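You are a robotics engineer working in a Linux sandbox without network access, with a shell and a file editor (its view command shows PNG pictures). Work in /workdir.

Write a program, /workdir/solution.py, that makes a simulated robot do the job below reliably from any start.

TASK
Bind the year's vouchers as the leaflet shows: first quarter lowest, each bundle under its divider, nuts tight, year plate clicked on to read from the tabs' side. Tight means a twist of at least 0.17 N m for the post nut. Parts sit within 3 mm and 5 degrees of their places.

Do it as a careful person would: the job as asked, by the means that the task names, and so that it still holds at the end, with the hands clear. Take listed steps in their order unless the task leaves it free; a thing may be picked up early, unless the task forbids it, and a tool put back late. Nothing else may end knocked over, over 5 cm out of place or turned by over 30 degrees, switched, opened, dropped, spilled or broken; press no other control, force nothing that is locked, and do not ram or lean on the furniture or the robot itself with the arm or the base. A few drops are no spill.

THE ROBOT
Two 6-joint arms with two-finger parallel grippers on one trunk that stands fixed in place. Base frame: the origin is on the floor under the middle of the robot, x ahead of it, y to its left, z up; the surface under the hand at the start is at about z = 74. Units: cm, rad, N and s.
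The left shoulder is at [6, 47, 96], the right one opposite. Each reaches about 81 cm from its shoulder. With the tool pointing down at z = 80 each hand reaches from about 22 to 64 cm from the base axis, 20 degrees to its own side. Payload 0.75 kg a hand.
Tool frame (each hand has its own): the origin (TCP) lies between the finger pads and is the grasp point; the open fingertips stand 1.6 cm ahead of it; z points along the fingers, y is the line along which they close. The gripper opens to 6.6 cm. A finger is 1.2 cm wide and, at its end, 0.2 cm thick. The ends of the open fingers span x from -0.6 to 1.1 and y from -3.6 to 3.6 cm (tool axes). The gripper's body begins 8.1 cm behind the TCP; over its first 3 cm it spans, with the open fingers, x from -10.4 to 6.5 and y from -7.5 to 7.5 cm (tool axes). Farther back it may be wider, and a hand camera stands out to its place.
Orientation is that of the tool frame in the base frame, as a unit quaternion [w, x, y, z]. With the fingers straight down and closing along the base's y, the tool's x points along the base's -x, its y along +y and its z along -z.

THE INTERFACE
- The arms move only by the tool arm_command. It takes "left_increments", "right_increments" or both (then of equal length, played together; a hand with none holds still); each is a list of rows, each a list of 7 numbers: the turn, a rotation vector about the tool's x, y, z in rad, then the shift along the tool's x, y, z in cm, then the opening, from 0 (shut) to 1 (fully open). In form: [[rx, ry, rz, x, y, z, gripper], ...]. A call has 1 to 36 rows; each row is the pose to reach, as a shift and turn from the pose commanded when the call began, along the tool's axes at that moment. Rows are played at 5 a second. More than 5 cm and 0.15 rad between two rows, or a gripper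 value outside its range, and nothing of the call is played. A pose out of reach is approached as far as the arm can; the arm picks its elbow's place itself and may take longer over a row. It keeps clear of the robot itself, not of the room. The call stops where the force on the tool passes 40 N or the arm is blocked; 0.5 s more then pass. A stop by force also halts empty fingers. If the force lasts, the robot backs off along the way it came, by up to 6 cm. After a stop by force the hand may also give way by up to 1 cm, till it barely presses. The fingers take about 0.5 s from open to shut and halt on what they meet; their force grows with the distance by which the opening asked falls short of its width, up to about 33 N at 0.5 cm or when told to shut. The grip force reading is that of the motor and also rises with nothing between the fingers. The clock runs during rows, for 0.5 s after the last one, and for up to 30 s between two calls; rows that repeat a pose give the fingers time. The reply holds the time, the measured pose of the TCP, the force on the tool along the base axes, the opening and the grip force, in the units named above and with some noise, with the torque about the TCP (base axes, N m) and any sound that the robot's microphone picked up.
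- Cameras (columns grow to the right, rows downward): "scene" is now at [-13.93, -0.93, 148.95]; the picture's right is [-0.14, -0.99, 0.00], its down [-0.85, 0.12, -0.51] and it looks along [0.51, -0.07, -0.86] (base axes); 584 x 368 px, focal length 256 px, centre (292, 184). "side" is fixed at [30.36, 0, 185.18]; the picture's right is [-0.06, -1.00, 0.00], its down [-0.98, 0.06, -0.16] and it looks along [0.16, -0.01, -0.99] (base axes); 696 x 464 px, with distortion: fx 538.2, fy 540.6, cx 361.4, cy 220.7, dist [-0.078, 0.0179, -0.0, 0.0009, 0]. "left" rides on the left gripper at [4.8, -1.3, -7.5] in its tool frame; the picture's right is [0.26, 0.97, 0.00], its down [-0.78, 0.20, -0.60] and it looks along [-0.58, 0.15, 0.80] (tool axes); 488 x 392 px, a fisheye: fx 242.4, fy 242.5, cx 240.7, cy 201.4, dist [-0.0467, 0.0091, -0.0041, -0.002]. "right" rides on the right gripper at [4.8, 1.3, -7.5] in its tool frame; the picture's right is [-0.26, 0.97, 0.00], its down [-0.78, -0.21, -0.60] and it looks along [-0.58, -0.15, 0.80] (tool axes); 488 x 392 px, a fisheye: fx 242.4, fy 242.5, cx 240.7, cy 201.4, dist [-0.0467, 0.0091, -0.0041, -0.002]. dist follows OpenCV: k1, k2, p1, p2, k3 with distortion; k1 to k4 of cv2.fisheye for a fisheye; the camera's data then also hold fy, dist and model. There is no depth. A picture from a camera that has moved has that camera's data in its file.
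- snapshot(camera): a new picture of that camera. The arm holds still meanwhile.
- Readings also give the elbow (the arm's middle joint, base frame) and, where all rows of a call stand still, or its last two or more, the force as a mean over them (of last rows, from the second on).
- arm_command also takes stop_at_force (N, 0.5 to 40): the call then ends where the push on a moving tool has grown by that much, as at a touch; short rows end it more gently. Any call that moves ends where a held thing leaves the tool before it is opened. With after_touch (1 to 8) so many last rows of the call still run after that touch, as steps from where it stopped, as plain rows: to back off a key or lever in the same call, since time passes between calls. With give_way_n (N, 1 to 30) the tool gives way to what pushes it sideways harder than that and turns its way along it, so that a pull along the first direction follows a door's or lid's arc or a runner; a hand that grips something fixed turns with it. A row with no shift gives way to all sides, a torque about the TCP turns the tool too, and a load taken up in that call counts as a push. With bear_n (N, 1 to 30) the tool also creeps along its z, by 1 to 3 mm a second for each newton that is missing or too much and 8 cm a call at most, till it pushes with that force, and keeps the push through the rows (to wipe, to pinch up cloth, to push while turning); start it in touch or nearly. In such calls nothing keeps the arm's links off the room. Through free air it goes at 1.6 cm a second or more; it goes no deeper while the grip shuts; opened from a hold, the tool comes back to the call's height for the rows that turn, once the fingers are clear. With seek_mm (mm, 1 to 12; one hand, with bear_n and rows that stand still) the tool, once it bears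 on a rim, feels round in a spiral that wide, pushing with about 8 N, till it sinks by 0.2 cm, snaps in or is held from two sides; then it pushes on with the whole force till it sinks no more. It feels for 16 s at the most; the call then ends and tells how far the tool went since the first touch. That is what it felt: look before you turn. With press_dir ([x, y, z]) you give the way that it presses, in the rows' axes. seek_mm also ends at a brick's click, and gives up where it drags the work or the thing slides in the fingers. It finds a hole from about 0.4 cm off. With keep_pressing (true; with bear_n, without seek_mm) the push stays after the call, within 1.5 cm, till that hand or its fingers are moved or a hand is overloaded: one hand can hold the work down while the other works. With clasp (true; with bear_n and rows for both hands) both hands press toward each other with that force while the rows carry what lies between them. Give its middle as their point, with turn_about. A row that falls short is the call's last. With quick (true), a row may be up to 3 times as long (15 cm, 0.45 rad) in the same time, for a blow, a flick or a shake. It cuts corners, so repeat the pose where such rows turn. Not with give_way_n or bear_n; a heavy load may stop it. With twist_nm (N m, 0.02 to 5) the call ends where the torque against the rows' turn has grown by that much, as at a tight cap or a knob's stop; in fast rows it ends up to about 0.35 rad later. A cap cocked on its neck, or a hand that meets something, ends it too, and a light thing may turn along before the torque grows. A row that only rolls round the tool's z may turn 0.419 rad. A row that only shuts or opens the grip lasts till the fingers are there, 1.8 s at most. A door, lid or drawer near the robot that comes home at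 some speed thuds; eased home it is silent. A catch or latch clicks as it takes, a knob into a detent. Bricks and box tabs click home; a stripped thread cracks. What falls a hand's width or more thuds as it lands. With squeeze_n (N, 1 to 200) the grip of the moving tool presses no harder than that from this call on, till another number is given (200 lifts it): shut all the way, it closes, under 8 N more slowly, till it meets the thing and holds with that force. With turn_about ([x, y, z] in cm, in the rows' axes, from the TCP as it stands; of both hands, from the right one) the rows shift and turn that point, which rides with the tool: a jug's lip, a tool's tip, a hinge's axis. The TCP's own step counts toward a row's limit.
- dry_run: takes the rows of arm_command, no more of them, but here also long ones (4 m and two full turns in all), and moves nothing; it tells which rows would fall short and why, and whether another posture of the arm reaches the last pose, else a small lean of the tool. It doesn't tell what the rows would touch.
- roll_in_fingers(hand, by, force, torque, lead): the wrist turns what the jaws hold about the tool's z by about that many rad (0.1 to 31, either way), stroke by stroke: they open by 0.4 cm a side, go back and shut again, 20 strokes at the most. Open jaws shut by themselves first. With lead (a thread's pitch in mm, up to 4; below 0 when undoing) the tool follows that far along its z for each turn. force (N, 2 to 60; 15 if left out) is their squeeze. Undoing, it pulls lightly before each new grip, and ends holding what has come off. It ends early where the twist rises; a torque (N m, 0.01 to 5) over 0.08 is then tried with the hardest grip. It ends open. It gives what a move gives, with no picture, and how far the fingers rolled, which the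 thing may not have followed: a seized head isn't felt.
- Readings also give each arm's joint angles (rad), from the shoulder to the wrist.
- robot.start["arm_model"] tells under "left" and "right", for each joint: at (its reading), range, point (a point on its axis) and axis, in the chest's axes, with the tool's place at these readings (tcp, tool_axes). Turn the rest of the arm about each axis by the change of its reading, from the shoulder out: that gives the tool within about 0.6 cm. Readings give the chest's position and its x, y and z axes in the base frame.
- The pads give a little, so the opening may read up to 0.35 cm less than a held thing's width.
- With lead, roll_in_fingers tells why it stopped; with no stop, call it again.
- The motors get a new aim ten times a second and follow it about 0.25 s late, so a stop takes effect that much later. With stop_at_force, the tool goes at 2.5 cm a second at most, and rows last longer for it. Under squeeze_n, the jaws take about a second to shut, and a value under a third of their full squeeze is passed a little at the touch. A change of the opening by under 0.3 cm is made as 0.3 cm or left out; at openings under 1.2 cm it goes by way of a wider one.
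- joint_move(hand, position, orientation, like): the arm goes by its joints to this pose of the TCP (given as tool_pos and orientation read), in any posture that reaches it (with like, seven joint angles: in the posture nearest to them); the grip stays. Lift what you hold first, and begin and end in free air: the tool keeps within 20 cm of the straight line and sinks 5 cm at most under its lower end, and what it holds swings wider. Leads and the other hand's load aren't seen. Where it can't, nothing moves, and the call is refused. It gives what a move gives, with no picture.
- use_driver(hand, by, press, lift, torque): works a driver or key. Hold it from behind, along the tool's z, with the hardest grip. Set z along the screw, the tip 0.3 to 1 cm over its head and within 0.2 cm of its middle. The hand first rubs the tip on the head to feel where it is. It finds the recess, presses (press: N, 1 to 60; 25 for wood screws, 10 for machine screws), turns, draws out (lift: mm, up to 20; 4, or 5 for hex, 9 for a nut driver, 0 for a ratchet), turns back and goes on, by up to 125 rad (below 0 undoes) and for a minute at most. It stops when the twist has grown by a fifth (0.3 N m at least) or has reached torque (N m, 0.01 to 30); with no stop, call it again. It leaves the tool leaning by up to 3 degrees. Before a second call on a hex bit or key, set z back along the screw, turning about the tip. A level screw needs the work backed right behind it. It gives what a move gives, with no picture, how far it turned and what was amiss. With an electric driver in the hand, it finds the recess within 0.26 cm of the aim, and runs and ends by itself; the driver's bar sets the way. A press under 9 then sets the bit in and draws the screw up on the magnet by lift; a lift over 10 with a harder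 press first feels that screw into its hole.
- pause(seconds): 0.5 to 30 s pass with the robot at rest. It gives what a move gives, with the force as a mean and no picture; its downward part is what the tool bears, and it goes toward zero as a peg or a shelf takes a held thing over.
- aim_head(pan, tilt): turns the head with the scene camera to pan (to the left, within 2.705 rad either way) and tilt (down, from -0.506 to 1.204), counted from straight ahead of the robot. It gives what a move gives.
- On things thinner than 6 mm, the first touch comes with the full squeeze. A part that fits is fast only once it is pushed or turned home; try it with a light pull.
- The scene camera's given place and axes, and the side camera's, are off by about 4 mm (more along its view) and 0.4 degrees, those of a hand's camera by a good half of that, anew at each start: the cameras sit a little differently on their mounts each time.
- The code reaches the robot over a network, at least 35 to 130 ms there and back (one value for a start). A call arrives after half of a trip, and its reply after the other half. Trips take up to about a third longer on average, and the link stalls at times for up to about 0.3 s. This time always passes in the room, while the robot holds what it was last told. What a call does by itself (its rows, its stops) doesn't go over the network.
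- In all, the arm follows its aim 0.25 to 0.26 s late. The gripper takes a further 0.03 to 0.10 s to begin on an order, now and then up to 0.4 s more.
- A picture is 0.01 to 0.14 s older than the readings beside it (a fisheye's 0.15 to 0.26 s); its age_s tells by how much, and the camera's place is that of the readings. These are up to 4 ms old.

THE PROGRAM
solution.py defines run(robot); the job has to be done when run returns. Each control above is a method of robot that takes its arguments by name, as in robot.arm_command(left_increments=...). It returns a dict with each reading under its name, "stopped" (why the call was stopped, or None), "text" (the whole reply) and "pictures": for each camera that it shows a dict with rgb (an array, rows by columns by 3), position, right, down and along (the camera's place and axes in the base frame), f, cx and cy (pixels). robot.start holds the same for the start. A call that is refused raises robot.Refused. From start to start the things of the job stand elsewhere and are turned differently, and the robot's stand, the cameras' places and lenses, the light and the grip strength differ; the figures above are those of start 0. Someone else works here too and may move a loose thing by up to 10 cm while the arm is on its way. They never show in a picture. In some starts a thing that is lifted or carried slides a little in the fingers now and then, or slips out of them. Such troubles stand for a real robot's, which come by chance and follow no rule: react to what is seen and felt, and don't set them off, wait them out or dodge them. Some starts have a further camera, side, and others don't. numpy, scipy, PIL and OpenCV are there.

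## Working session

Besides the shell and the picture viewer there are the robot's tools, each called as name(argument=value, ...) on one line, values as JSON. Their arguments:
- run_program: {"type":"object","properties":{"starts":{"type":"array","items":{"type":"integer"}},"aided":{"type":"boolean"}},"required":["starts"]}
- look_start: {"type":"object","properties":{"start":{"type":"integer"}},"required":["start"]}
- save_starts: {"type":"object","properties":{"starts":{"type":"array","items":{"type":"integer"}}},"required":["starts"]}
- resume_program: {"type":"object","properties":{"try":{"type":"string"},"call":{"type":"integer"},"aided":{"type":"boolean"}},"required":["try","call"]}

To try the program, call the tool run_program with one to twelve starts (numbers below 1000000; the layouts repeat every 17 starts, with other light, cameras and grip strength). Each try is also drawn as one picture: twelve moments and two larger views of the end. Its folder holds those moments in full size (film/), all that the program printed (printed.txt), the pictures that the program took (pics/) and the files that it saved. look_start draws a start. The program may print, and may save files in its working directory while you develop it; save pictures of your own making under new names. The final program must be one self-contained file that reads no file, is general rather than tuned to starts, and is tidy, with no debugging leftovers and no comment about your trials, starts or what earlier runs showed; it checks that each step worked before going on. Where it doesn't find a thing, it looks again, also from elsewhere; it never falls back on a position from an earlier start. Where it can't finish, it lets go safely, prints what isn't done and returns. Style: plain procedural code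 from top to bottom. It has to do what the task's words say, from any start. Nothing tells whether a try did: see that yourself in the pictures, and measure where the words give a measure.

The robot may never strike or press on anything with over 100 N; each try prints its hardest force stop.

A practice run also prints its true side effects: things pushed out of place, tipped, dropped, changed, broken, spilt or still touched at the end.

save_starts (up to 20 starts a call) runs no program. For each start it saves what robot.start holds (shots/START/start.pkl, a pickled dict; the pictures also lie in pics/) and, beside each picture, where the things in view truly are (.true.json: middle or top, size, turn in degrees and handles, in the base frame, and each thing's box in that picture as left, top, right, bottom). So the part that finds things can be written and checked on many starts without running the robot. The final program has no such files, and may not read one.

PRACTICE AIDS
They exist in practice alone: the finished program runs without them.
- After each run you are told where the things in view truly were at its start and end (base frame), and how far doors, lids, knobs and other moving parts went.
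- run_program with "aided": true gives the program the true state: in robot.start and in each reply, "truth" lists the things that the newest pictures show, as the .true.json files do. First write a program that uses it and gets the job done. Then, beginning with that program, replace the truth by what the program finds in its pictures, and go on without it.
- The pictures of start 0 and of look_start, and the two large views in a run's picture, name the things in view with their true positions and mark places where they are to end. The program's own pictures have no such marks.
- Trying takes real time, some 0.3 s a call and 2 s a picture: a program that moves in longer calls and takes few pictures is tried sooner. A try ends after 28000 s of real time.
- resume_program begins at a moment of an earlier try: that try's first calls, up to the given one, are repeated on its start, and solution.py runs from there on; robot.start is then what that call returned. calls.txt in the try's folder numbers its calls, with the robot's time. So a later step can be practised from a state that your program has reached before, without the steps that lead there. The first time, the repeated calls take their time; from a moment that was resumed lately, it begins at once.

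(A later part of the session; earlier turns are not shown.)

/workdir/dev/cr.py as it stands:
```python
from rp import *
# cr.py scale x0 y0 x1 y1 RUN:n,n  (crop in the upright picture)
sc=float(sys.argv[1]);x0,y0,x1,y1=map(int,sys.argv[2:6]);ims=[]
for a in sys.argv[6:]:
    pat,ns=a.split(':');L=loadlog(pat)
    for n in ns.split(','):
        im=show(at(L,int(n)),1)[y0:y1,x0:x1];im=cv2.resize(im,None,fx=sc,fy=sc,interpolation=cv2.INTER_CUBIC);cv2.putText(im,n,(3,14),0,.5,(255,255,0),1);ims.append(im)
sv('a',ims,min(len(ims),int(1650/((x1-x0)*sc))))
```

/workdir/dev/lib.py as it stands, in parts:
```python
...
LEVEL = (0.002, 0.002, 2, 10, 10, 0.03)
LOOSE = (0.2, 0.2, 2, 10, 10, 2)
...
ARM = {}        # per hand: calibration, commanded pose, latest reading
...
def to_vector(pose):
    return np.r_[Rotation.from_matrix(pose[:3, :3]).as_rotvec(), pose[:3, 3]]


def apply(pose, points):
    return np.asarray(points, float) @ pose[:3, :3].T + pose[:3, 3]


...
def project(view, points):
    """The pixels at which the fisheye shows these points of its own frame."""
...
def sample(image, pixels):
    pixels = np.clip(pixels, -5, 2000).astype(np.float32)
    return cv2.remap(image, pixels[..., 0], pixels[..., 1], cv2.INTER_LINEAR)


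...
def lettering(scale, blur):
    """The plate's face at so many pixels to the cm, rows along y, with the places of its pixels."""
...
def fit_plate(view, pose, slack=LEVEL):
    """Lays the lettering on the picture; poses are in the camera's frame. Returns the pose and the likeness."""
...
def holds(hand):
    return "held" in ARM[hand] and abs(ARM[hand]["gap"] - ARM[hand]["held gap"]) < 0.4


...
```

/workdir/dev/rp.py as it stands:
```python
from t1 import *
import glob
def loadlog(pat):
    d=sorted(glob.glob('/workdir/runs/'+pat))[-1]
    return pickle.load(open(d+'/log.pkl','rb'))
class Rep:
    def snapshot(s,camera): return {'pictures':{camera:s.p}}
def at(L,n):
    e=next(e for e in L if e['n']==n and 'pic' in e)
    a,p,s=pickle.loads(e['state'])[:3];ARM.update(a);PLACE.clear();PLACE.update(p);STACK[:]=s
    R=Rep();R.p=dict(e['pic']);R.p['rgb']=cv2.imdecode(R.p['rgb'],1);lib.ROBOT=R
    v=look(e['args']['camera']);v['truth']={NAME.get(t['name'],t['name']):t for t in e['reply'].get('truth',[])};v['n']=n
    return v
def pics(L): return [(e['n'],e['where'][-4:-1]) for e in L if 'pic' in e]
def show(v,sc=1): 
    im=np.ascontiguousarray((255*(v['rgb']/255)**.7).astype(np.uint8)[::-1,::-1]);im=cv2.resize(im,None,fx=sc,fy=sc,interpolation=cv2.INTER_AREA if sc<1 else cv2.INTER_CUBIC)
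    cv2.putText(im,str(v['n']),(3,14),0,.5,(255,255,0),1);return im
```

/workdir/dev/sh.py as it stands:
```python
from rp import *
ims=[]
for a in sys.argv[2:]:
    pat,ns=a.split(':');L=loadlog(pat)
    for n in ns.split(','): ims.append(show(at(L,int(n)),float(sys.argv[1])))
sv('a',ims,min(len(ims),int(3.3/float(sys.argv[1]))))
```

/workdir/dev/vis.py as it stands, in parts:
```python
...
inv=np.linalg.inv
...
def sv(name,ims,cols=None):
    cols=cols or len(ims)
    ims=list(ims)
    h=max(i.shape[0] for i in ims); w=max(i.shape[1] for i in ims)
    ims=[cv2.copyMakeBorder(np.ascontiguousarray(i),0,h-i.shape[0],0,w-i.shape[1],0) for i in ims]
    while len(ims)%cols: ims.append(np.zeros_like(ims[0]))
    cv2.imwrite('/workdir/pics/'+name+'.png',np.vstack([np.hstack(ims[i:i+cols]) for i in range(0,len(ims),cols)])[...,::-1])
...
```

```bash
cd /workdir; cat src/50_plan.py src/60_handle.py
```

```text
# ---------------------------------------------------------------- planning

def hand_points(gap):
    """Points on the face of the gripper's body, on the camera and on the fingers."""
    points = [(x, y, -9.7) for x in np.linspace(-10.4, 6.5, 13) for y in np.linspace(-7.5, 7.5, 11) if abs(x) < 5 or abs(y) < 5]
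    points += [(x, y, -9.0) for x in (4, 5, 6) for y in np.linspace(-2.4, 2.4, 5)]
    for back in np.arange(0, 9.7, 0.6):
        thick = np.interp(back, (0, 2.9, 3.0, 6.5), (0.23, 1.4, 2.3, 3.6))
        points += [(x, side * (gap / 2 + y), -back) for side in (1, -1) for y in (0, thick / 2, thick)
                   for x in np.linspace(TIP_FAR - 0.36 * back, TIP_NEAR + 0.22 * back, 2 + int(back / 1.5))]
    return np.array(points)


def gap_to_box(points, pose, low, high):
    """How far the points stay from a box that reaches from its pose down to the table."""
    local = apply(inv(pose), points)
    return np.c_[low - local[:, :2], local[:, :2] - high, local[:, 2]].max(1).min()


def gap_to_posts(points, back):
    return min(gap_to_box(points, back @ flat(*post, POST_HEIGHT), -0.7, 0.7) for post in POSTS)


def room(points, ignore):
    """How far the points stay from the leaflet, the robot's stand, the card rests, the binder and the parts."""
    x, y, z = points.T
    gaps = [np.maximum(LEAFLET[0] - 2 + 0.2 * (z - TABLE) - x, np.abs(y - LEAFLET[1]) - LEAFLET_WIDTH / 2 - 1.5).min(),
            np.maximum(x - STAND_EDGE, z - STAND_TOP).min()]
    for name in set(PLACE) - set(ignore) - set(STACK):
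        corners = corners_of(name)[:, :2]
        gaps.append(gap_to_box(points, PLACE[name], corners.min(0), corners.max(0)))
    if "rests" not in ignore:
        gaps += [gap_to_box(points, rest, -5, 5) for rest in RESTS]
    if "back" not in ignore:
        gaps += [gap_to_posts(points, PLACE["back"]), gap_to_box(points, PLACE["back"] @ flat(z=stack_height()), (-7.3, -4), (7.3, 3))]
    return min(gaps)


def footprint(name, margin):
    length, width, thick = SIZE[name]
    return np.array([(x, y, -thick) for x in np.linspace(-1, 1, int(length) + 4) * (length / 2 + margin * (0.6 if length > 5 else 1))
                     for y in np.linspace(-1, 1, int(width) + 4) * (width / 2 + margin)])


def free_room(name, pose, ignore=()):
    """How much room is left round a part, with space for the fingers, if it is put down there."""
    return room(apply(raised(pose, -1), footprint(name, 2.2)), (name, *ignore))


def on_rest(name, pose):
    return pose[2, 3] - SIZE[name][2] > TABLE + 0.6


def grips(name, pose):
    """The ways to take a part: a cost, the hand's pose in the part's frame, and the width between the fingers."""
    length, width, thick = SIZE[name]
    depth = thick - 0.3 if "bundle" in name else {"back": 0.4, "cover": 0.6, "bar": 0.4, "plate": 0.6}.get(name, 0.55)
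    depth = depth if on_rest(name, pose) else min(depth, thick + 0.05)
    offsets, yaws = (0,), (0, np.pi)
    if name in NUTS:
        depth, yaws = 0.9, np.arange(36) * np.pi / 18
    elif name == "plate":
        yaws = np.arange(4) * np.pi / 2
    elif "divider" in name:
        offsets = [x for x in (0, -1.1, 1.1, -2, 2, -5.9, 5.9) if abs(x - TAB_X[name.split()[0]]) > 2.7]
    else:
        offsets = (0, -1, 1, -2, 2) + (-3.5, 3.5) * ("bundle" in name) + (-5.9, 5.9) * (name == "cover")
    for lean in (0, 0.15, 0.3, 0.45, 0.6, 0.72):
        for yaw in yaws:
            across = abs(np.sin(yaw)) > 0.5 and name == "plate"
            for offset in offsets:
                middle = 0.0 if name in NUTS and lean == 0 else (TIP_NEAR + TIP_FAR) / 2
                grip = flat(offset, 0, 0.48 * np.sin(lean) - depth, yaw) @ pointing_down(0, lean) @ flat(x=-middle)
                yield lean + 0.12 * abs(offset) + 0.2 * across, grip, length if across else width


def opening_for(width):
    return min(width + 1.8, FULL_OPENING)


def pickups(name, pose):
    """The grips with which a hand can take the part from this pose, the best first."""
    options, ignore = [], [name] + ["rests"] * int(on_rest(name, pose))
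    for cost, grip, width in grips(name, pose):
        for hand in HANDS:
            if reachable(hand, pose @ grip, 0.4) and reachable(hand, raised(pose @ grip, 3.5), 0.4):
                points = apply(pose @ grip, hand_points(opening_for(width)))
                spare = min(room(points, ignore), gap_to_posts(points, pose) if name == "back" else 9)
                if spare > 0.05 and points[:, 2].min() > TABLE - 0.25:
                    twist = abs(joints_for(hand, pose @ grip)[5])
                    options.append((cost + max(0.6 - spare, 0) + 0.02 * twist, hand, grip, width))
    return [option[1:] for option in sorted(options, key=lambda option: option[0])]


def can_place(hand, grip, goal):
    return reachable(hand, goal @ grip, 0.5) and reachable(hand, at_height(goal @ grip, CLEAR), 0.5)


def mounting_pose(name, hand, grip):
    """Where the part goes on the binder, turned to suit this grip if it may be."""
    yaws = np.arange(16) * np.pi / 8 if name in NUTS else (0, np.pi) if name == "bar" else (0,)
    return min([PLACE["back"] @ seat(name) @ flat(yaw=yaw) for yaw in yaws],
               key=lambda goal: abs(joints_for(hand, goal @ grip)[5]) - 9 * can_place(hand, grip, goal))


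def can_mount(name, hand, grip):
    if np.arccos(-grip[2, 2]) > (0.05 if name in NUTS else 0.35 if name == "plate" else 0.65) or abs(grip[0, 3]) > 3.0:
        return False
    goal = mounting_pose(name, hand, grip)
    return can_place(hand, grip, goal) and (name not in LAYERS or gap_to_posts(apply(goal @ grip, hand_points(FULL_OPENING)), PLACE["back"]) > 0.3)


def staging_place(name, hand, grip, suits=lambda hand, grip: True):
    """A free place where this hand can put the part down so that a grip that suits can take it again."""
    thick, places = SIZE[name][2], []
    if resting_height(name) > REST + thick - 0.1:
        places += [(rest[0, 3] - 99, raised(rest, thick) @ flat(yaw=yaw), ["rests"]) for rest in RESTS for yaw in (0, np.pi)]
    if "divider" not in name:
        for x in range(26, 58, 3):
            for y in range(-54, 55, 3):
                outward = np.array([x, y]) - SHOULDER[hand][:2]
                if 34 < norm(outward) < 58:
                    cost = norm(np.array([x, y]) - PLACE[name][:2, 3]) + 3 * max(norm(outward) - 54, 0)
                    yaw = np.arctan2(outward[1], outward[0]) - yaw_of(grip @ pointing_down())
                    places += [(cost + 5 * abs(twist), flat(x, y, TABLE + thick, yaw + twist), []) for twist in (0, -0.6, 0.6)]
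    tried = 0
    for _, goal, ignore in sorted(places, key=lambda place: place[0]):
        if free_room(name, goal, ignore) > (-1.0 if ignore else 0.5) and can_place(hand, grip, goal):
            if room(apply(goal @ grip, hand_points(FULL_OPENING)), [name, *ignore]) > 0.3 and (tried := tried + 1) < 40:
                if any(suits(*option[:2]) for option in pickups(name, goal)):
                    return goal
    return None


def pressing_pose(name, hand, spot):
    """The most upright pose in which the shut fingertips bear on this spot of a part's top, or None."""
    for lean in (0.3, 0.45, 0.6, 0.75):
        press = spot @ pointing_down(0, lean) @ flat(x=-TIP_NEAR)
        points = apply(press, hand_points(0))
        if reachable(hand, raised(press, 2), 0.3) and min(room(points, [name]), gap_to_posts(points, PLACE["back"])) > 0.2:
            return press
    return None


def drags(name, suits):
    """Ways to pull a part nearer with the fingertips, the best first: the hand, its first and last pose, the shift."""
    pose, options = PLACE[name], []
    needed = min(room(apply(pose, footprint(name, 0)), [name]), 0.3) - 0.05
    for hand in HANDS:
        outward = pose[:2, 3] - SHOULDER[hand][:2]
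        spots = [flat(*apply(pose, (x, 0, 0)), np.arctan2(outward[1], outward[0]))
                 for x in (0, -1, 1, -2.5, 2.5, -4.5, 4.5) if abs(x) < SIZE[name][0] / 2 - 1]
        spot = next((spot for spot in spots if pressing_pose(name, hand, spot) is not None), None)
        for slant in () if spot is None else (0, -0.3, 0.3, -0.6, 0.6, -0.9, 0.9):
            spare, gain = 1.0, 0
            for distance in np.arange(1.5, 16, 1.5):
                shift = flat(*(-distance * turn(2, slant) @ spot[:3, 0]))
                spare, end = min(spare, room(apply(shift @ pose, footprint(name, 0)), [name])), pressing_pose(name, hand, shift @ spot)
                if spare < needed or end is None:
                    break
                cost = 60 - 25 * gain - distance * np.cos(slant) * (1 if gain < 2 else -1) - 4 * spare
                options.append((cost, hand, pressing_pose(name, hand, spot), end, shift))
                if gain == 2:
                    break
                ways = pickups(name, shift @ pose)
                gain = bool(ways) + any(suits(*option[:2]) for option in ways)
    return [option[1:] for option in sorted(options, key=lambda option: option[0])]


def binder_places():
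    """Places for the binder that both hands reach pointing down, the best first, each with what lies in the way."""
    places = []
    for x in np.arange(26.5, 37, 1.5):
        for y in np.arange(-9, 8, 1.5):
            for slant in (0, -0.25, 0.25):
                pose = flat(x, y, TABLE + 0.4, np.pi / 2 + slant)
                if all(reachable(hand, flat(x, y + 2 * shift, 87) @ pointing_down(), 0.5) for hand in HANDS for shift in (-1, 1)):
                    if free_room("back", pose, PLACE) >= 0.2:
                        blockers = [name for name in PLACE if name != "back" and free_room("back", pose, set(PLACE) - {name}) < 0.2]
                        cost = len(blockers) + 0.01 * np.hypot(x - 29, y + 1) + 0.3 * abs(slant) - 0.1 * min(free_room("back", pose, blockers), 2)
                        places.append((cost, pose, blockers))
    return [place[1:] for place in sorted(places, key=lambda place: place[0])]


def viewpoint(hand, name, hover, points, rank):
    """A pose near the hover from which the camera sees these points past the fingers and the held part.

    Each higher rank gives another one, well away from those before it.
    """
    arm = ARM[hand]
    view = field_of_view(hand, arm["lens"])
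    hide(view, hull_mask(view, inv(arm["mount"]) @ arm["held"], corners_of(name)))
    margin = cv2.distanceTransform(np.pad(view["open"][1:-1, 1:-1], 1).astype(np.uint8), cv2.DIST_L2, 3)
    shifts = np.array([(x, y, z) for x in np.arange(-14, 14.1) for y in np.arange(-14, 14.1) for z in (2, 3.5, 5, 7)])
    camera = hover @ arm["mount"]
    rays = points - camera[:3, 3] - shifts[:, None]
    spare = sample(margin, project(view, rays @ camera[:3, :3])).min(1)
    costs = norm(shifts, axis=1) + 6 * (norm(rays[..., :2], axis=2) / -rays[..., 2]).max(1) + 2 * np.maximum(18 - spare, 0)
    chosen = []
    for shift in shifts[np.argsort(costs)]:
        if all(norm(shift - other) > 4 for other in chosen) and reachable(hand, flat(*shift) @ hover, 0.8):
            chosen.append(shift)
            if len(chosen) > rank:
                break
    if not chosen:
        raise Trouble("the binder is out of reach")
    return flat(*chosen[-1]) @ hover

# ---------------------------------------------------------------- taking and putting down

def squeeze_for(name):
    return 10 if "divider" in name else 25


def holds(hand):
    return "held" in ARM[hand] and abs(ARM[hand]["gap"] - ARM[hand]["held gap"]) < 0.4


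def check_hold(view, name):
    """Notes how the picture shows the part to sit in the fingers, and hides it in the picture."""
    arm = ARM[view["hand"]]
    if not holds(view["hand"]):
        raise Trouble(f"the {name} has left the fingers")
    expected = inv(arm["mount"]) @ arm["held"]
    slips = [flat(), flat(z=0.4), frame(turn(1, 0.2)), frame(turn(1, -0.2)), flat(x=0.6), flat(x=-0.6)]
    for guess in [inv(arm["mount"]) @ slip @ arm["held"] for slip in slips]:
        if name in NUTS:
            nut = fit_nut(view, guess, (0.03, 0.03, 0.001, 1, 1, 0.1))
            pose = nut["pose"] if nut["found"] > 0.5 else None
        elif name == "plate":
            pose, likeness = fit_plate(view, guess, (0.03, 0.1, 0.1, 1, 1, 0.1))
            pose = pose if likeness > 0.8 else None
        else:
            sighting = fit_part(view, name, guess, slack=(0.01, 0.2, 0.2, 2, 1, 1) if name == "bar" else LOOSE)
            pose = sighting and sighting["pose"]
        if pose is not None:
            arm["held"] = arm["mount"] @ pose
            hide(view, hull_mask(view, pose, corners_of(name)))
            return apart(expected, pose)
    raise Trouble(f"the {name} does not sit in the fingers as it should")


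def confirm_place(hand, name):
    """Looks at a part once more. False if it isn't where it was thought to be."""
    last, pose = PLACE[name], sight(look(hand), name)
    if pose is None:
        locate(name)
        return False
    PLACE[name] = pose
    return apart(last, pose)[0] < 1.2 and (apart(last, pose)[1] < 0.15 or name in NUTS)


def take(hand, name, grip, width):
    """Takes a part up, after two looks at it. False if it has to be planned anew."""
    use(hand)
    travel(hand, at_height(PLACE[name] @ grip, CLEAR))
    set_grip(hand, FULL_OPENING)
    if not confirm_place(hand, name):
        return False
    follow(hand, line(true_pose(hand), raised(PLACE[name] @ grip, 3.0), 1.5))
    if not confirm_place(hand, name):
        return False
    goal = PLACE[name] @ grip
    if opening_for(width) < FULL_OPENING:
        set_grip(hand, opening_for(width))
    settle(hand, raised(goal, 0.6 - grip[2, 3]))
    lower(hand, goal)
    gap = set_grip(hand, 0, squeeze_for(name))
    if not width - 0.6 < gap < width + 0.3:
        set_grip(hand, opening_for(width))
        raise Trouble(f"the fingers missed the {name}")
    ARM[hand].update({"held": inv(true_pose(hand)) @ PLACE[name], "held gap": gap})
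    forget_mark(name)
    rise(hand)
    return True


def let_go(hand):
    set_grip(hand, opening_for(ARM[hand]["gap"]))
    ARM[hand].pop("held", None)
    rise(hand)


def put_down(hand, name, goal):
    arm = ARM[hand]
    travel(hand, at_height(goal @ inv(arm["held"]), CLEAR))
    check_hold(look(hand), name)
    pose = goal @ inv(arm["held"])
    pose = at_height(pose, max(pose[2, 3], TABLE + 0.1))
    follow(hand, line(true_pose(hand), raised(pose, 2.5), 1.5))
    settle(hand, raised(pose, 0.8), 0.25)
    lower(hand, pose)
    let_go(hand)
    PLACE[name] = goal


def bear_down(hand, path, force):
    """Moves along these poses while pressing straight down."""
    down = true_pose(hand)[:3, :3].T @ (0, 0, -1)
    reply = follow(hand, path, bear_n=force, press_dir=down.tolist())
    lose_aim(hand)
    return reply


def drag(name, hand, start, end, shift):
    """Pulls a part over the table with the fingertips on its top."""
    use(hand)
    travel(hand, at_height(start, CLEAR))
    set_grip(hand, FULL_OPENING)
    planned = PLACE[name]
    if not confirm_place(hand, name):
        return
    start, end = (flat(*(PLACE[name] - planned)[:3, 3]) @ pose for pose in (start, end))
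    set_grip(hand, 0, 10)
    follow(hand, line(true_pose(hand), raised(start, 3), 1.5))
    settle(hand, raised(start, 0.5), 0.25)
    forget_mark(name)
    lift = true_pose(hand)[2, 3] - start[2, 3]
    bear_down(hand, [raised(pose, lift) for pose in [start] * 7 + line(start, end, 0.65)], 3)
    PLACE[name] = shift @ PLACE[name]
    rise(hand)
    set_grip(hand, FULL_OPENING)
    confirm_place(hand, name)


def fetch(name, suits):
    """Gets a part into a hand, in a grip that suits, if need be by way of a handier place. Returns the hand."""
    if name not in PLACE:
        locate(name, "cover" if name == "bar" else None)
    for _ in range(10):
        options = pickups(name, PLACE[name])
        if direct := next((option for option in options if suits(*option[:2])), None):
            if take(direct[0], name, *direct[1:]):
                return direct[0]
            continue
        for hand, grip, width in options[:4]:
            if (place := staging_place(name, hand, grip, suits)) is not None:
                if take(hand, name, grip, width):
                    put_down(hand, name, place)
                break
        else:
            ways = drags(name, suits)
            if not ways:
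                break
            drag(name, *ways[0])
    raise Trouble(f"the {name} can't be taken")
```

```bash
cd /workdir; cat src/70_mount.py src/75_finish.py src/80_run.py; cat dev/logger.py dev/exp12.py dev/exp5.py dev/nt.sh
```

```text
# ---------------------------------------------------------------- putting a part on the binder

def set_out_binder(name):
    """Moves the binder's back to where both hands reach it pointing down."""
    goal, blockers = binder_places()[0]
    hand = fetch("back", lambda hand, grip: can_place(hand, grip, goal))
    put_down(hand, "back", goal)
    if not confirm_place(hand, "back"):
        raise Trouble("the binder is not where it was put")


def pegs_for(name):
    """The tips of the posts, or the ends of the stud, that a part goes over, in the back's frame."""
    if name == "plate":
        return np.array([(x, STUD_Y, seat("cover")[2, 3] + STUD_HEIGHT) for x, _ in holes_of(name)])
    return np.array([(*post, POST_HEIGHT) for post in ([POSTS[NUTS.index(name)]] if name in NUTS else POSTS)])


def hover_over_pegs(hand, name):
    """The hand's pose with the held part just over its pegs."""
    goal = mounting_pose(name, hand, inv(ARM[hand]["held"]))
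    return at_height(goal, PLACE["back"][2, 3] + pegs_for(name)[0, 2] + SIZE[name][2] + 0.3) @ inv(ARM[hand]["held"])


def holes_from_pegs(hand, name):
    """How far the held part's holes lie beside their pegs, and how deep the pegs reach into them."""
    holes = apply(inv(PLACE["back"]) @ true_pose(hand) @ ARM[hand]["held"], [(*hole, -SIZE[name][2]) for hole in holes_of(name)])
    offsets = holes[:, None] - pegs_for(name)
    return norm(offsets[..., :2], axis=2).min(1).max(), -offsets[..., 2].max() - GIVE * max(ARM[hand]["force"][2], 0)


def find_pegs(view, name):
    """The back's pose, measured on the pegs for this part. None if the picture doesn't show them."""
    if name != "plate":
        return find_posts(view, levelled(PLACE["back"]), pegs_for(name)[:, :2], stack_height())
    cover = find_stud(view, PLACE["back"] @ seat("cover"))
    return None if cover is None else cover @ inv(seat("cover"))


def aim_at_pegs(hand, name, rank):
    """Measures the pegs and the held part in one picture, and brings the part just over the pegs."""
    points = [(x, y, z) for x, y, top in pegs_for(name) for z in np.linspace(min(max(stack_height(), 3), top - 0.5), top, 4)]
    for rank in range(rank, rank + 4):
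        travel(hand, viewpoint(hand, name, hover_over_pegs(hand, name), apply(PLACE["back"], points), rank))
        view = look(hand)
        check_hold(view, name)
        back = find_pegs(view, name)
        note('pegs', name, rank, np.array(DBG), None if back is None else to_vector(inv(PLACE['back']) @ back)[2:] * [57, 10, 10, 10])
        if back is not None:
            PLACE["back"] = back
            break
        if (back := sight(view, "back")) is not None:
            PLACE["back"] = back
    else:
        raise Trouble(f"the place for the {name} can't be made out")
    follow(hand, line(true_pose(hand), raised(hover_over_pegs(hand, name), 2), 1.5))
    for _ in range(3):
        settle(hand, hover_over_pegs(hand, name), 0.07)
        slip, twist = check_hold(look(hand), name)
        note('hover', slip, twist, holes_from_pegs(hand, name)[0])
        if holes_from_pegs(hand, name)[0] < 0.11 and twist < 0.03:
            return


def goes_over_posts(hand, name):
    """Feels down from the hover. True if the holes sink well below the tips, without a push."""
    steps, enough = ((0.8, 0.3), 0.3) if name in NUTS else ((1.3, 0.6), 0.55)
    for step in steps:
        follow(hand, line(true_pose(hand), raised(true_pose(hand), -step), 0.4))
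        slip, twist = check_hold(look(hand), name)
        depth = holes_from_pegs(hand, name)[1]
        note('in', slip, twist, ARM[hand]['force'], depth)
        if depth > enough or ARM[hand]["force"][2] > 8 or slip + 3 * twist > 0.25:
            break
    return depth > enough


def thread(name):
    """Fetches a layer or a nut and gets it over the tips of its posts. Returns the hand that holds it."""
    hand = fetch(name, lambda hand, grip: can_mount(name, hand, grip))
    for attempt in range(5):
        aim_at_pegs(hand, name, attempt % 3)
        if goes_over_posts(hand, name):
            return hand
        rise(hand)
    raise Trouble(f"the {name} does not go over the posts")


def is_seated(view, name):
    """Whether the picture shows the layer in its place on the binder, whose place is then noted anew."""
    goal = PLACE["back"] @ seat(name)
    pose = sight_flat(view, name, goal, goal[:2, 3], 4)
    note('seated', name, None if pose is None else to_vector(inv(goal) @ pose) * [57, 57, 57, 10, 10, 10])
    if pose is None or tilt_of(pose) > 0.05 or abs(pose[2, 3] - goal[2, 3]) > 0.35 or apart(goal, pose)[0] > 2.5:
        return False
    if name != "bar":
        PLACE["back"] = levelled(pose @ inv(seat(name)), PLACE["back"][2, 3])
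    return name == "bar" or apart(goal, pose)[1] < 0.4


def add_layer(name):
    """Lowers a layer over the posts and lets it go on the stack."""
    hand = thread(name)
    arm = ARM[hand]
    end = mounting_pose(name, hand, inv(arm["held"])) @ inv(arm["held"])
    lower(hand, at_height(end, max(end[2, 3], PLACE["back"][2, 3] + stack_height() + 0.15)))
    note('down', arm['force'], to_vector(inv(end) @ true_pose(hand)) * [57, 57, 57, 10, 10, 10])
    let_go(hand)
    set_grip(hand, FULL_OPENING)
    if not is_seated(look(hand), name):
        raise Trouble(f"the {name} is not seen on the stack")


# ---------------------------------------------------------------- the nuts and the plate

def spin(hand, angle, **options):
    """Turns the wrist quickly. Returns the reply."""
    aim, count = ARM[hand]["aim"], int(abs(angle) / 0.4) + 1
    return play(hand, [aim + np.eye(6)[5] * angle * (i + 1) / count for i in range(count)], **options)


def follow_binder(view, name):
    """Notes where the picture shows the binder, which may have turned about this nut's post. Returns that angle."""
    post, camera = PLACE["back"] @ seat(name), camera_pose(view)
    fits = [fit(view, inv(camera) @ post @ flat(yaw=yaw) @ inv(seat(name)) @ seat("cover"), outline("cover"),
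                (14, 10, 10, 6, 4, 3, 2.5, 1.5), (0.002, 0.002, 0.2, 1, 1, 0.03)) for yaw in (0, -0.15, -0.3, -0.45)]
    best = max(fits, key=lambda one: one["found"] * one["seen"])
    DBG[:] = [best["found"], best["seen"]]
    if best["found"] > 0.65 and best["seen"] > 0.4:
        PLACE["back"] = levelled(camera @ best["pose"] @ inv(seat("cover")), PLACE["back"][2, 3])
    return yaw_of(inv(post) @ PLACE["back"])


def nut_on_post(view, name):
    """How far the picture shows the nut to stand over the bar, or None if it isn't on its post."""
    goal, camera = PLACE["back"] @ seat(name), camera_pose(view)
    shifts = [(0, 0)] + [0.35 * turn(2, angle)[:2, 0] for angle in np.arange(6) * np.pi / 3]
    fits = [fit_nut(view, inv(camera) @ goal @ flat(*shift, height), (0.002, 0.002, 0.001, 1, 1, 0.5)) for shift in shifts for height in (0.1, 0.6)]
    best = max(fits, key=lambda one: one["found"])
    offset = (camera @ best["pose"] - goal)[:3, 3]
    DBG[:] = [best["found"], best["seen"], *offset]
    if best["found"] < 0.55 or norm(offset[:2]) > 1.0 or not -0.4 < offset[2] < 1.1:
        return None
    PLACE["back"] = flat(*offset[:2]) @ PLACE["back"]
    PLACE[name] = raised(PLACE["back"] @ seat(name), offset[2])
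    return offset[2]


def over_bar(hand):
    """How high the fingertips are over the clamp bar."""
    return true_pose(hand)[2, 3] + 0.7 * GIVE * max(ARM[hand]["force"][2], 0) - PLACE["back"][2, 3] - stack_height()


def grip_nut(hand, name, wrist, inset):
    """Lifts the fingers off the nut, turns the wrist back to this angle, looks, and grips the nut anew.

    The inset is how far the nut lies from the wrist's axis toward the middle of the pads.
    """
    set_grip(hand, 4.6)
    ARM[hand].pop("held", None)
    follow(hand, line(true_pose(hand), raised(true_pose(hand), 2.7 - over_bar(hand)), 1.0))
    spin(hand, wrist - ARM[hand]["joints"][5])
    view = look(hand)
    follow_binder(view, name)
    if (height := nut_on_post(view, name)) is None:
        raise Trouble(f"the {name} is not seen on its post")
    goal = flat(*PLACE[name][:3, 3], yaw_of(true_pose(hand) @ pointing_down())) @ pointing_down() @ flat(-inset, 0, 0.9 + min(height, 0))
    settle(hand, goal, 0.16)
    note('grip', np.array(DBG), to_vector(inv(goal) @ true_pose(hand))[3:] * 10, over_bar(hand))
    if abs(set_grip(hand, 0, 200) - SIZE[name][0]) > 0.35:
        raise Trouble(f"the fingers missed the {name}")
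    return height


def run_down(hand, name):
    """Spins a nut down its post till it bears on the bar. Returns the twist that the wrist reads at idle."""
    idle = []
    for _ in range(14):
        height = grip_nut(hand, name, -2.7, 0.08)
        if height < 0.3 and len(idle) > 8:
            break
        reply = spin(hand, 5.4, bear_n=5, twist_nm=0.11)
        lose_aim(hand)
        note('fast', reply[hand + "_torque"][2], bool(reply["stopped"]), ARM[hand]['force'], over_bar(hand))
        if reply["stopped"] and height < 0.35:
            break
        idle += [] if reply["stopped"] else [reply[hand + "_torque"][2]]
    else:
        raise Trouble(f"the {name} does not run down its post")
    return np.median(idle) if len(idle) > 2 else 0.04


def tighten(hand, name, idle):
    """Turns a nut on in small steps till it is tight, pressing just so hard that the binder doesn't turn along."""
    press, reached = 5, 0.0
    for _ in range(5):
        grip_nut(hand, name, -2.0, 0.27)
        twists = [0.0, 0.0]
        for _ in range(10):
            nut, start = PLACE["back"] @ seat(name), true_pose(hand)
            path = [nut @ flat(yaw=-0.1 * step) @ inv(nut) @ start for step in (1, 2, 3, 4)]
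            reply = follow(hand, path, rest=3, bear_n=press)
            twists.append(reply[hand + "_torque"][2] - idle)
            lose_aim(hand)
            angle = follow_binder(look(hand), name)
            note('slow', press, twists[-1], ARM[hand]['force'], over_bar(hand), ARM[hand]['gap'], angle, np.array(DBG), [l for l in txt(reply) if 'allow' not in l], TRUTH.get('back', {}).get('yaw'), [t[2] for t in nuts_truth(_LOG[-1]['reply']) if t[0] == 'post n' and norm(np.array(t[1]) - nut[:3, 3]) < 3])
            if over_bar(hand) < 0.1 or ARM[hand]["gap"] < 2.22:
                break
            reached = max(reached, np.mean(twists[-2:]))
            if reached > 1.35 * TIGHT:
                return
            if angle < -0.07:
                press = min(press + 3, 14)
                break
        if reached > 1.15 * TIGHT and max(twists) < reached + 0.02:
            return
    if reached < 1.1 * TIGHT:
        raise Trouble(f"the {name} does not come tight")


def add_nut(name):
    hand = thread(name)
    tighten(hand, name, run_down(hand, name))
    let_go(hand)


def add_plate(name):
    hand = fetch(name, lambda hand, grip: can_mount(name, hand, grip))
    checkpoint('plateheld')
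    aim_at_pegs(hand, name, 0)
    checkpoint('platehover')
    set_grip(hand, 0, 200)
    for step in (0.5, 0.3):
        follow(hand, line(true_pose(hand), raised(true_pose(hand), -step), 0.2))
        note('in', check_hold(look(hand), name), ARM[hand]['force'], holes_from_pegs(hand, name))
        if ARM[hand]['force'][2] > 6:
            break
    for force in (8, 16, 24, 30):
        reply = bear_down(hand, [true_pose(hand)] * 8, force)
        note('press', force, txt(reply), ARM[hand]['force'], holes_from_pegs(hand, name), [t for t in nuts_truth(ROBOT.snapshot(camera=hand)) if t[0] != 'post n'])
        if 'click' in reply['text']:
            break
    let_go(hand)
    look(hand)

# ---------------------------------------------------------------- the whole job

def free_hands(name):
    """Puts down what a hand still holds, opens the fingers and lifts them clear."""
    for hand in HANDS:
        arm = ARM[hand]
        if "held" in arm:
            last = true_pose(hand) @ arm["held"]
            PLACE[name] = levelled(last, resting_height(name))
            if holds(hand):
                rise(hand)
                if (place := staging_place(name, hand, inv(arm["held"]))) is not None:
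                    put_down(hand, name, place)
        let_go(hand)


def recover(name):
    """Clears up after a step that failed. True if the part has come to its place after all."""
    free_hands(name)
    if name != "back" and norm((PLACE[name] - PLACE["back"])[:2, 3]) < 14:
        locate("back")
        hand = "left" if PLACE["back"][1, 3] > 0 else "right"
        if is_seated(look(hand), name):
            return True
    locate(name)
    return False


def carry_out(step, name):
    for _ in range(6):
        try:
            return step(name)
        except Trouble as trouble:
            note('RECOVER', trouble)
            if recover(name):
                return
    raise Trouble(f"the {name} could not be put in its place")
import pickle as _pk, time as _tm, traceback as _tb, copy as _cp
_NAME={'binder back':'back','binder cover':'cover','clamp bar':'bar','post nut':'nut','year plate':'plate',**{c+' voucher bundle':c+' bundle' for c in COLOURS},**{o+' quarter divider':c+' divider' for o,c in zip(('first','second','third','fourth'),COLOURS)}}
_LOG=[];_NOTE=open('notes.txt','w');_T0=_tm.time();_N=[0];TRUTH={}
np.set_printoptions(precision=2,suppress=True,linewidth=200)
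def note(*a):
    print('[%d]'%_N[0],*[round(float(x),3) if isinstance(x,(float,np.floating)) else x for x in a],file=_NOTE,flush=True)
def short(T): return np.r_[T[:3,3],np.degrees([yaw_of(T),tilt_of(T)])]
class Proxy:
    def __init__(s,r): s.r=r;s.start=r.start;s.Refused=r.Refused
    def __getattr__(s,n):
        f=getattr(s.r,n)
        def g(**k):
            try: rep=f(**k)
            except s.r.Refused as e:
                note('REFUSED',n,str(e)[:300]);raise
            _N[0]+=1
            e={'n':_N[0],'real':_tm.time()-_T0,'call':n,'args':k,'reply':{a:b for a,b in rep.items() if a!='pictures'},'where':[f.name for f in _tb.extract_stack()[:-1]][-6:]}
            if n=='snapshot':
                p=dict(rep['pictures'][k['camera']]);p['rgb']=cv2.imencode('.png',p['rgb'])[1];e['pic']=p
                e['state']=_pk.dumps(({h:{k:v for k,v in a.items() if k!='lens'} for h,a in ARM.items()},PLACE,STACK))
                for t in rep.get('truth',[]): TRUTH[_NAME.get(t['name'],t['name'])]=t
            if rep.get('stopped'): note('STOPPED',n,rep['stopped'])
            _LOG.append(e);return rep
        return g
def checkpoint(label):
    _pk.dump((_N[0],ARM,PLACE,STACK,MARKS,RESTS,LEAFLET),open('ck_%s.pkl'%label.replace(' ','_'),'wb'));note('CHECKPOINT',label,'t=%d'%(_tm.time()-_T0))
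def restore(path):
    n,a,p,s,m,r,l=_pk.load(open(path,'rb'));LEAFLET[:]=l;_N[0]=n;ARM.update(a);PLACE.update(p);STACK[:]=s;MARKS[:]=m;RESTS[:]=r
def resume(robot,run,label):
    global ROBOT
    ROBOT=robot;restore('/workdir/runs/%s/ck_%s.pkl'%(run,label))
def txt(r): return [l for l in r['text'].split('\n') if not l.startswith(('left_','right_','chest','head','time'))]
def nuts_truth(r): return [(t['name'][:6],t['centre'],t['yaw'],t['tilt']) for t in r.get('truth',[]) if 'nut' in t['name'] or 'back' in t['name'] or 'plate' in t['name']]
def logged(body,robot):
    try: body(Proxy(robot))
    except Exception: note(_tb.format_exc());print(_tb.format_exc()[-120:])
    note('END t=%d cpu=%d'%(_tm.time()-_T0,_tm.process_time()))
    _pk.dump(_LOG,open('log.pkl','wb'))
def tr(n):
    t=TRUTH.get(n);return t and (t['centre'],t['yaw'],t['tilt'])
def _wrap(fn,show):
    f=globals()[fn]
    def g(*a,**k):
        try: r=f(*a,**k)
        except Trouble as e: note(fn,'TROUBLE',e);raise
        note(fn,*show(r,*a));return r
    globals()[fn]=g
_wrap('take',lambda r,h,n,g,w:(h,n,'lean %.2f off %.1f'%(np.arccos(-g[2,2]),g[0,3]),r,ARM[h]['gap'],short(PLACE[n])))
_wrap('put_down',lambda r,h,n,g:(h,n,short(g)))
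_wrap('drag',lambda r,n,h,a,b,s:(h,n,s[:2,3],short(PLACE[n])))
_wrap('locate',lambda r,n,*a:(n,short(PLACE[n])))
def body(robot):
    resume(robot,'022_start9','snug');hand='right';name=NUTS[1]
    tighten(hand,name,0.02);let_go(hand);STACK.append(name);checkpoint(name)
    name=NUTS[0];travel(hand,flat(*(PLACE['back']@seat(name))[:2,3],CLEAR)@pointing_down())
    tighten(hand,name,0.02);let_go(hand);checkpoint('again')
    add_plate('plate');STACK.append('plate');checkpoint('plate')
def run(robot): logged(body,robot)
def body(robot):
    wake(robot)
    survey();note(LEAFLET,[n for n in SIZE if n not in PLACE]);checkpoint('survey')
    carry_out(set_out_binder,'back');checkpoint('binder')
    for name in LAYERS:
        carry_out(add_layer,name);STACK.append(name);note(tr(name),tr('back'));checkpoint(name)
def run(robot): logged(body,robot)
#!/bin/bash
# nt.sh pattern [from-call]
for d in /workdir/runs/$1; do echo "== $(basename $d)"; grep '^\[' $d/notes.txt | awk -v a=${2:-0} '{n=substr($1,2)+0; if(n>=a)print}' | grep -v "${3:-XXXX}" | sed 's/np.float64//g; s/  */ /g; s/\[ /[/g; s/the right arm was stopped: //; s/the left arm was stopped: //; s/; the commanded pose is now the measured one//' | cut -c1-150; done
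```

```bash
cd /workdir; cat sh.py cr.py rp.py lg.py build.py; dev/nt.sh '023_start9' 838; python3 sh.py 2 023_start9:860
```

```text
import glob,sys
extra=sys.argv[1:]
src=''.join(open(f).read() for f in sorted(glob.glob('/workdir/src/[0-9]*.py')))
open('/workdir/dev/lib.py','w').write(src)
if extra!=['lib']:
    open('/workdir/solution.py','w').write(src.rstrip()+'\n'+''.join('\n\n'+open(f).read() for f in extra))
== 023_start9
[839] CHECKPOINT again t=566
[857] take right plate lean 0.15 off -0.4 True 1.94 [66.91 -55.94 74.91 -159.75 0. ]
[857] CHECKPOINT plateheld t=593
[860] Traceback (most recent call last):
[860] END t=602 cpu=4cat: sh.py: No such file or directory
cat: cr.py: No such file or directory
cat: rp.py: No such file or directory
cat: lg.py: No such file or directory
python3.13: can't open file '/workdir/sh.py': [Errno 2] No such file or directory
```

View /workdir/pics/a.png

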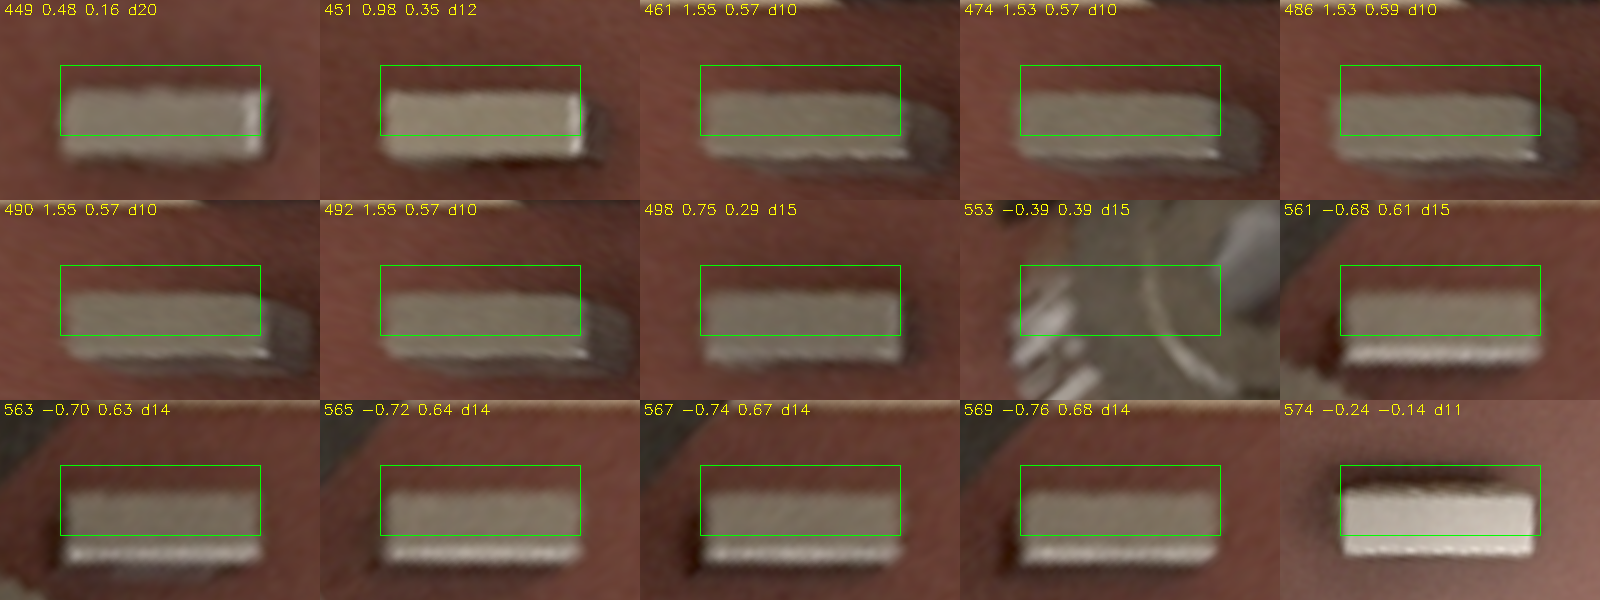

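```bash
cd /workdir/dev; ls; cat sh.py cr.py rp.py lg.py; python3 sh.py 2 023_start9:860
```

```text
a1.py
a10.py
a11.py
a12.py
a2.py
a3.py
a4.py
a5.py
a6.py
a7.py
a8.py
a9.py
b1.py
b2.py
b3.py
b4.py
b5.py
c1.py
c2.py
c3.py
c4.py
cal.py
cal006.pkl
cal2.py
cal3.py
cr.py
data.py
exp1.py
exp10.py
exp11.py
exp12.py
exp2.py
exp3.py
exp4.py
exp5.py
exp6.py
exp7.py
exp8.py
exp9.py
fing.py
fit.py
fits.pkl
geo.py
h1.py
kin.py
layouts.py
lf.py
lg.py
lib.py
logger.py
m1.py
m2.py
mont.py
n1.py
nt.sh
p1.py
p2.py
r1.py
r2.py
r3.py
rp.py
s1.py
sh.py
t1.py
t2.py
t3.py
t4.py
t5.py
t6.py
vis.py
x_base.py
from rp import *
ims=[]
for a in sys.argv[2:]:
    pat,ns=a.split(':');L=loadlog(pat)
    for n in ns.split(','): ims.append(show(at(L,int(n)),float(sys.argv[1])))
sv('a',ims,min(len(ims),int(3.3/float(sys.argv[1]))))
from rp import *
# cr.py scale x0 y0 x1 y1 RUN:n,n  (crop in the upright picture)
sc=float(sys.argv[1]);x0,y0,x1,y1=map(int,sys.argv[2:6]);ims=[]
for a in sys.argv[6:]:
    pat,ns=a.split(':');L=loadlog(pat)
    for n in ns.split(','):
        im=show(at(L,int(n)),1)[y0:y1,x0:x1];im=cv2.resize(im,None,fx=sc,fy=sc,interpolation=cv2.INTER_CUBIC);cv2.putText(im,n,(3,14),0,.5,(255,255,0),1);ims.append(im)
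sv('a',ims,min(len(ims),int(1650/((x1-x0)*sc))))
from t1 import *
import glob
def loadlog(pat):
    d=sorted(glob.glob('/workdir/runs/'+pat))[-1]
    return pickle.load(open(d+'/log.pkl','rb'))
class Rep:
    def snapshot(s,camera): return {'pictures':{camera:s.p}}
def at(L,n):
    e=next(e for e in L if e['n']==n and 'pic' in e)
    a,p,s=pickle.loads(e['state'])[:3];ARM.update(a);PLACE.clear();PLACE.update(p);STACK[:]=s
    R=Rep();R.p=dict(e['pic']);R.p['rgb']=cv2.imdecode(R.p['rgb'],1);lib.ROBOT=R
    v=look(e['args']['camera']);v['truth']={NAME.get(t['name'],t['name']):t for t in e['reply'].get('truth',[])};v['n']=n
    return v
def pics(L): return [(e['n'],e['where'][-4:-1]) for e in L if 'pic' in e]
def show(v,sc=1): 
    im=np.ascontiguousarray((255*(v['rgb']/255)**.7).astype(np.uint8)[::-1,::-1]);im=cv2.resize(im,None,fx=sc,fy=sc,interpolation=cv2.INTER_AREA if sc<1 else cv2.INTER_CUBIC)
    cv2.putText(im,str(v['n']),(3,14),0,.5,(255,255,0),1);return im
import sys,glob,pickle,numpy as np
from scipy.spatial.transform import Rotation
d=sorted(glob.glob('/workdir/runs/'+sys.argv[1]))[-1];L=pickle.load(open(d+'/log.pkl','rb'));a,b=int(sys.argv[2]),int(sys.argv[3])
np.set_printoptions(precision=2,suppress=True,linewidth=200)
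hand=None
for e in L:
    k=e['args'];r=e['reply']
    hand=k.get('hand') or k.get('camera') or ('left' if 'left_increments' in k else 'right' if 'right_increments' in k else hand)
    if a<=e['n']<=b and hand in('left','right') and 'time' in r:
        rows=k.get(hand+'_increments',[]);o={x:y for x,y in k.items() if 'incr' not in x and x not in('position','orientation','hand','camera','press_dir')}
        print(e['n'],hand[0],e['call'][:8],'/'.join(w for w in e['where'][-4:] if w not in('play','g')),len(rows) or '',np.array(rows[-1][3:]) if rows else '',o or '','t%.0f/%.0f'%(r['time'],e.get('real',0)),np.array(r[hand+'_tool_pos']),'F',np.array(r[hand+'_force']),'Tz',r[hand+'_torque'][2],'gap',r[hand+'_finger_gap'],r[hand+'_grasp_force'],(r.get('stopped') or '')[:70])
        if len(sys.argv)>4: print('    ',[l for l in r['text'].split('\n') if not l.startswith(('left_','right_','chest','head','time','right joints','left joints'))])
```

View /workdir/pics/a.png

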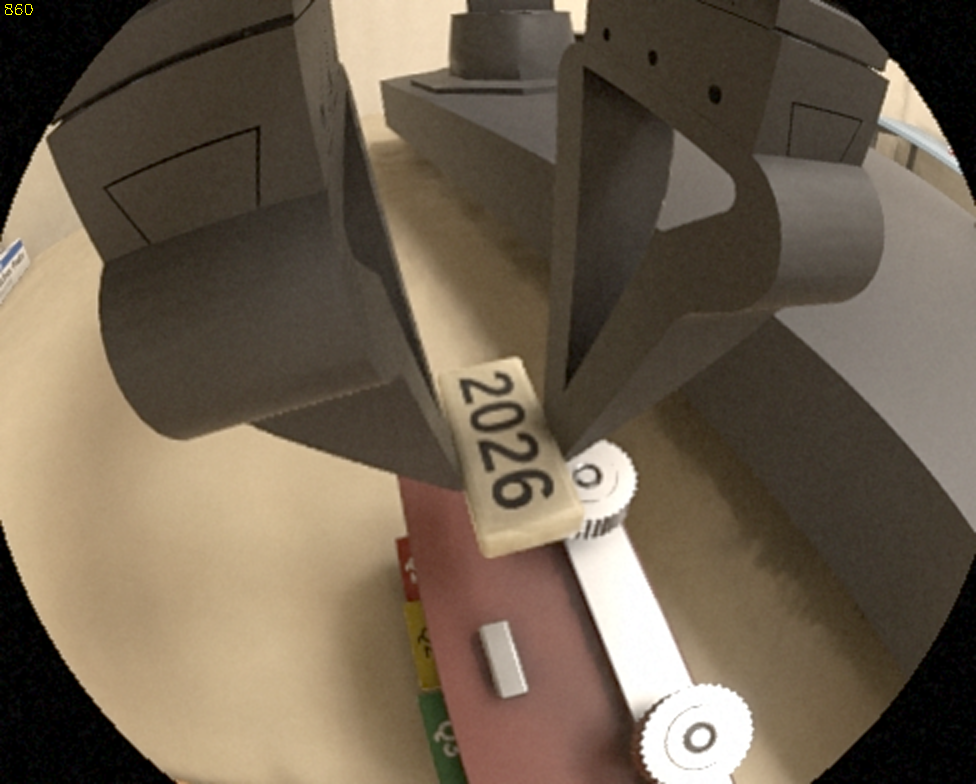

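```bash
cd /workdir/dev; cat t1.py | head -30; cat > q1.py <<'E'
from rp import *
L=loadlog('023_start9');v=at(L,860);arm=ARM['right']
print(holds('right'),arm['gap'],arm['held gap'])
g=inv(arm['mount'])@arm['held']
for sl in [(0.03, 0.1, 0.1, 1, 1, 0.1),LOOSE,LEVEL]:
    p,l=fit_plate(v,g,sl);print(l,to_vector(inv(g)@p))
face,points=lettering(40,0.03)
ims=[]
for pose in (g,p):
    px=project(v,apply(pose,points));im=sample(v['rgb'],px).astype(np.uint8);op=sample(v['open'],px)
    ims+=[cv2.resize(x,None,fx=3,fy=3)[::-1] for x in (im,np.dstack([(255*face*(0.5+op/2)).astype(np.uint8)]*3))]
sv('a',[np.ascontiguousarray(i) for i in ims],2)
E
python3 q1.py
```

```text
import lib,pickle,time,sys
from lib import *
from vis import sv
np.set_printoptions(precision=2,suppress=True,linewidth=220)
NAME={'binder back':'back','binder cover':'cover','clamp bar':'bar','post nut':'first nut','year plate':'plate',**{c+' voucher bundle':c+' bundle' for c in COLOURS},**{o+' quarter divider':c+' divider' for o,c in zip(('first','second','third','fourth'),COLOURS)}}
def tp(t):
    n=NAME[t['name']];T=flat(*t['centre'][:2],t['foot_top_z'][0]+SIZE[n][2],np.radians(t['yaw']))
    return T@flat(0,.55) if 'divider' in n else T
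class Fake:
    def __init__(s,L): s.start=L[0]['r']
    def snapshot(s,camera): return {'pictures':{camera:s.l['pic']}}
def view(R,l):
    R.l=l;take_readings(l['r']);return look(l['cam'])
def load(s):
    L=[l for l in pickle.load(open(f'/workdir/runs/006_start{s}/log.pkl','rb')) if l['kind']=='pic']
    R=Fake(L);wake(R);return R,L
FL=['back']+LAYERS
if __name__=='__main__':
  for s in (0,18,36,54,72,90):
    R,L=load(s);t0=time.time()
    TR={NAME[t['name']]:tp(t) for l in L for t in l['truth'] if t['name'] in NAME}
    for h in HANDS:
        V=[view(R,l) for l in L if l['cam']==h and l['tag']=='survey']
        find_mount(V)
        for v in V:
            S=search(v,FL)
            for n,x in S.items(): add_sighting(x,6,resting_height(n))
            calibrate(4)
    calibrate(6)
    print(s,round(time.time()-t0,1),[(m['name'][:7],len(m['sightings']),round(float(apart(m['pose'],TR[m['name']])[0]),1),int(57*apart(m['pose'],TR[m['name']])[1])) for m in MARKS],set(FL)-{m['name'] for m in MARKS})
True 1.94 1.94
-0.0862750965925616 [ 0.05 -0.39 -0.05 -0.09 -0.11  0.23]
-0.01011438276475254 [ 0.48  0.24  0.06 -1.37  0.16 -1.19]
-0.0910815095905033 [ 0.   -0.    0.   -0.47 -0.13  0.02]
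```

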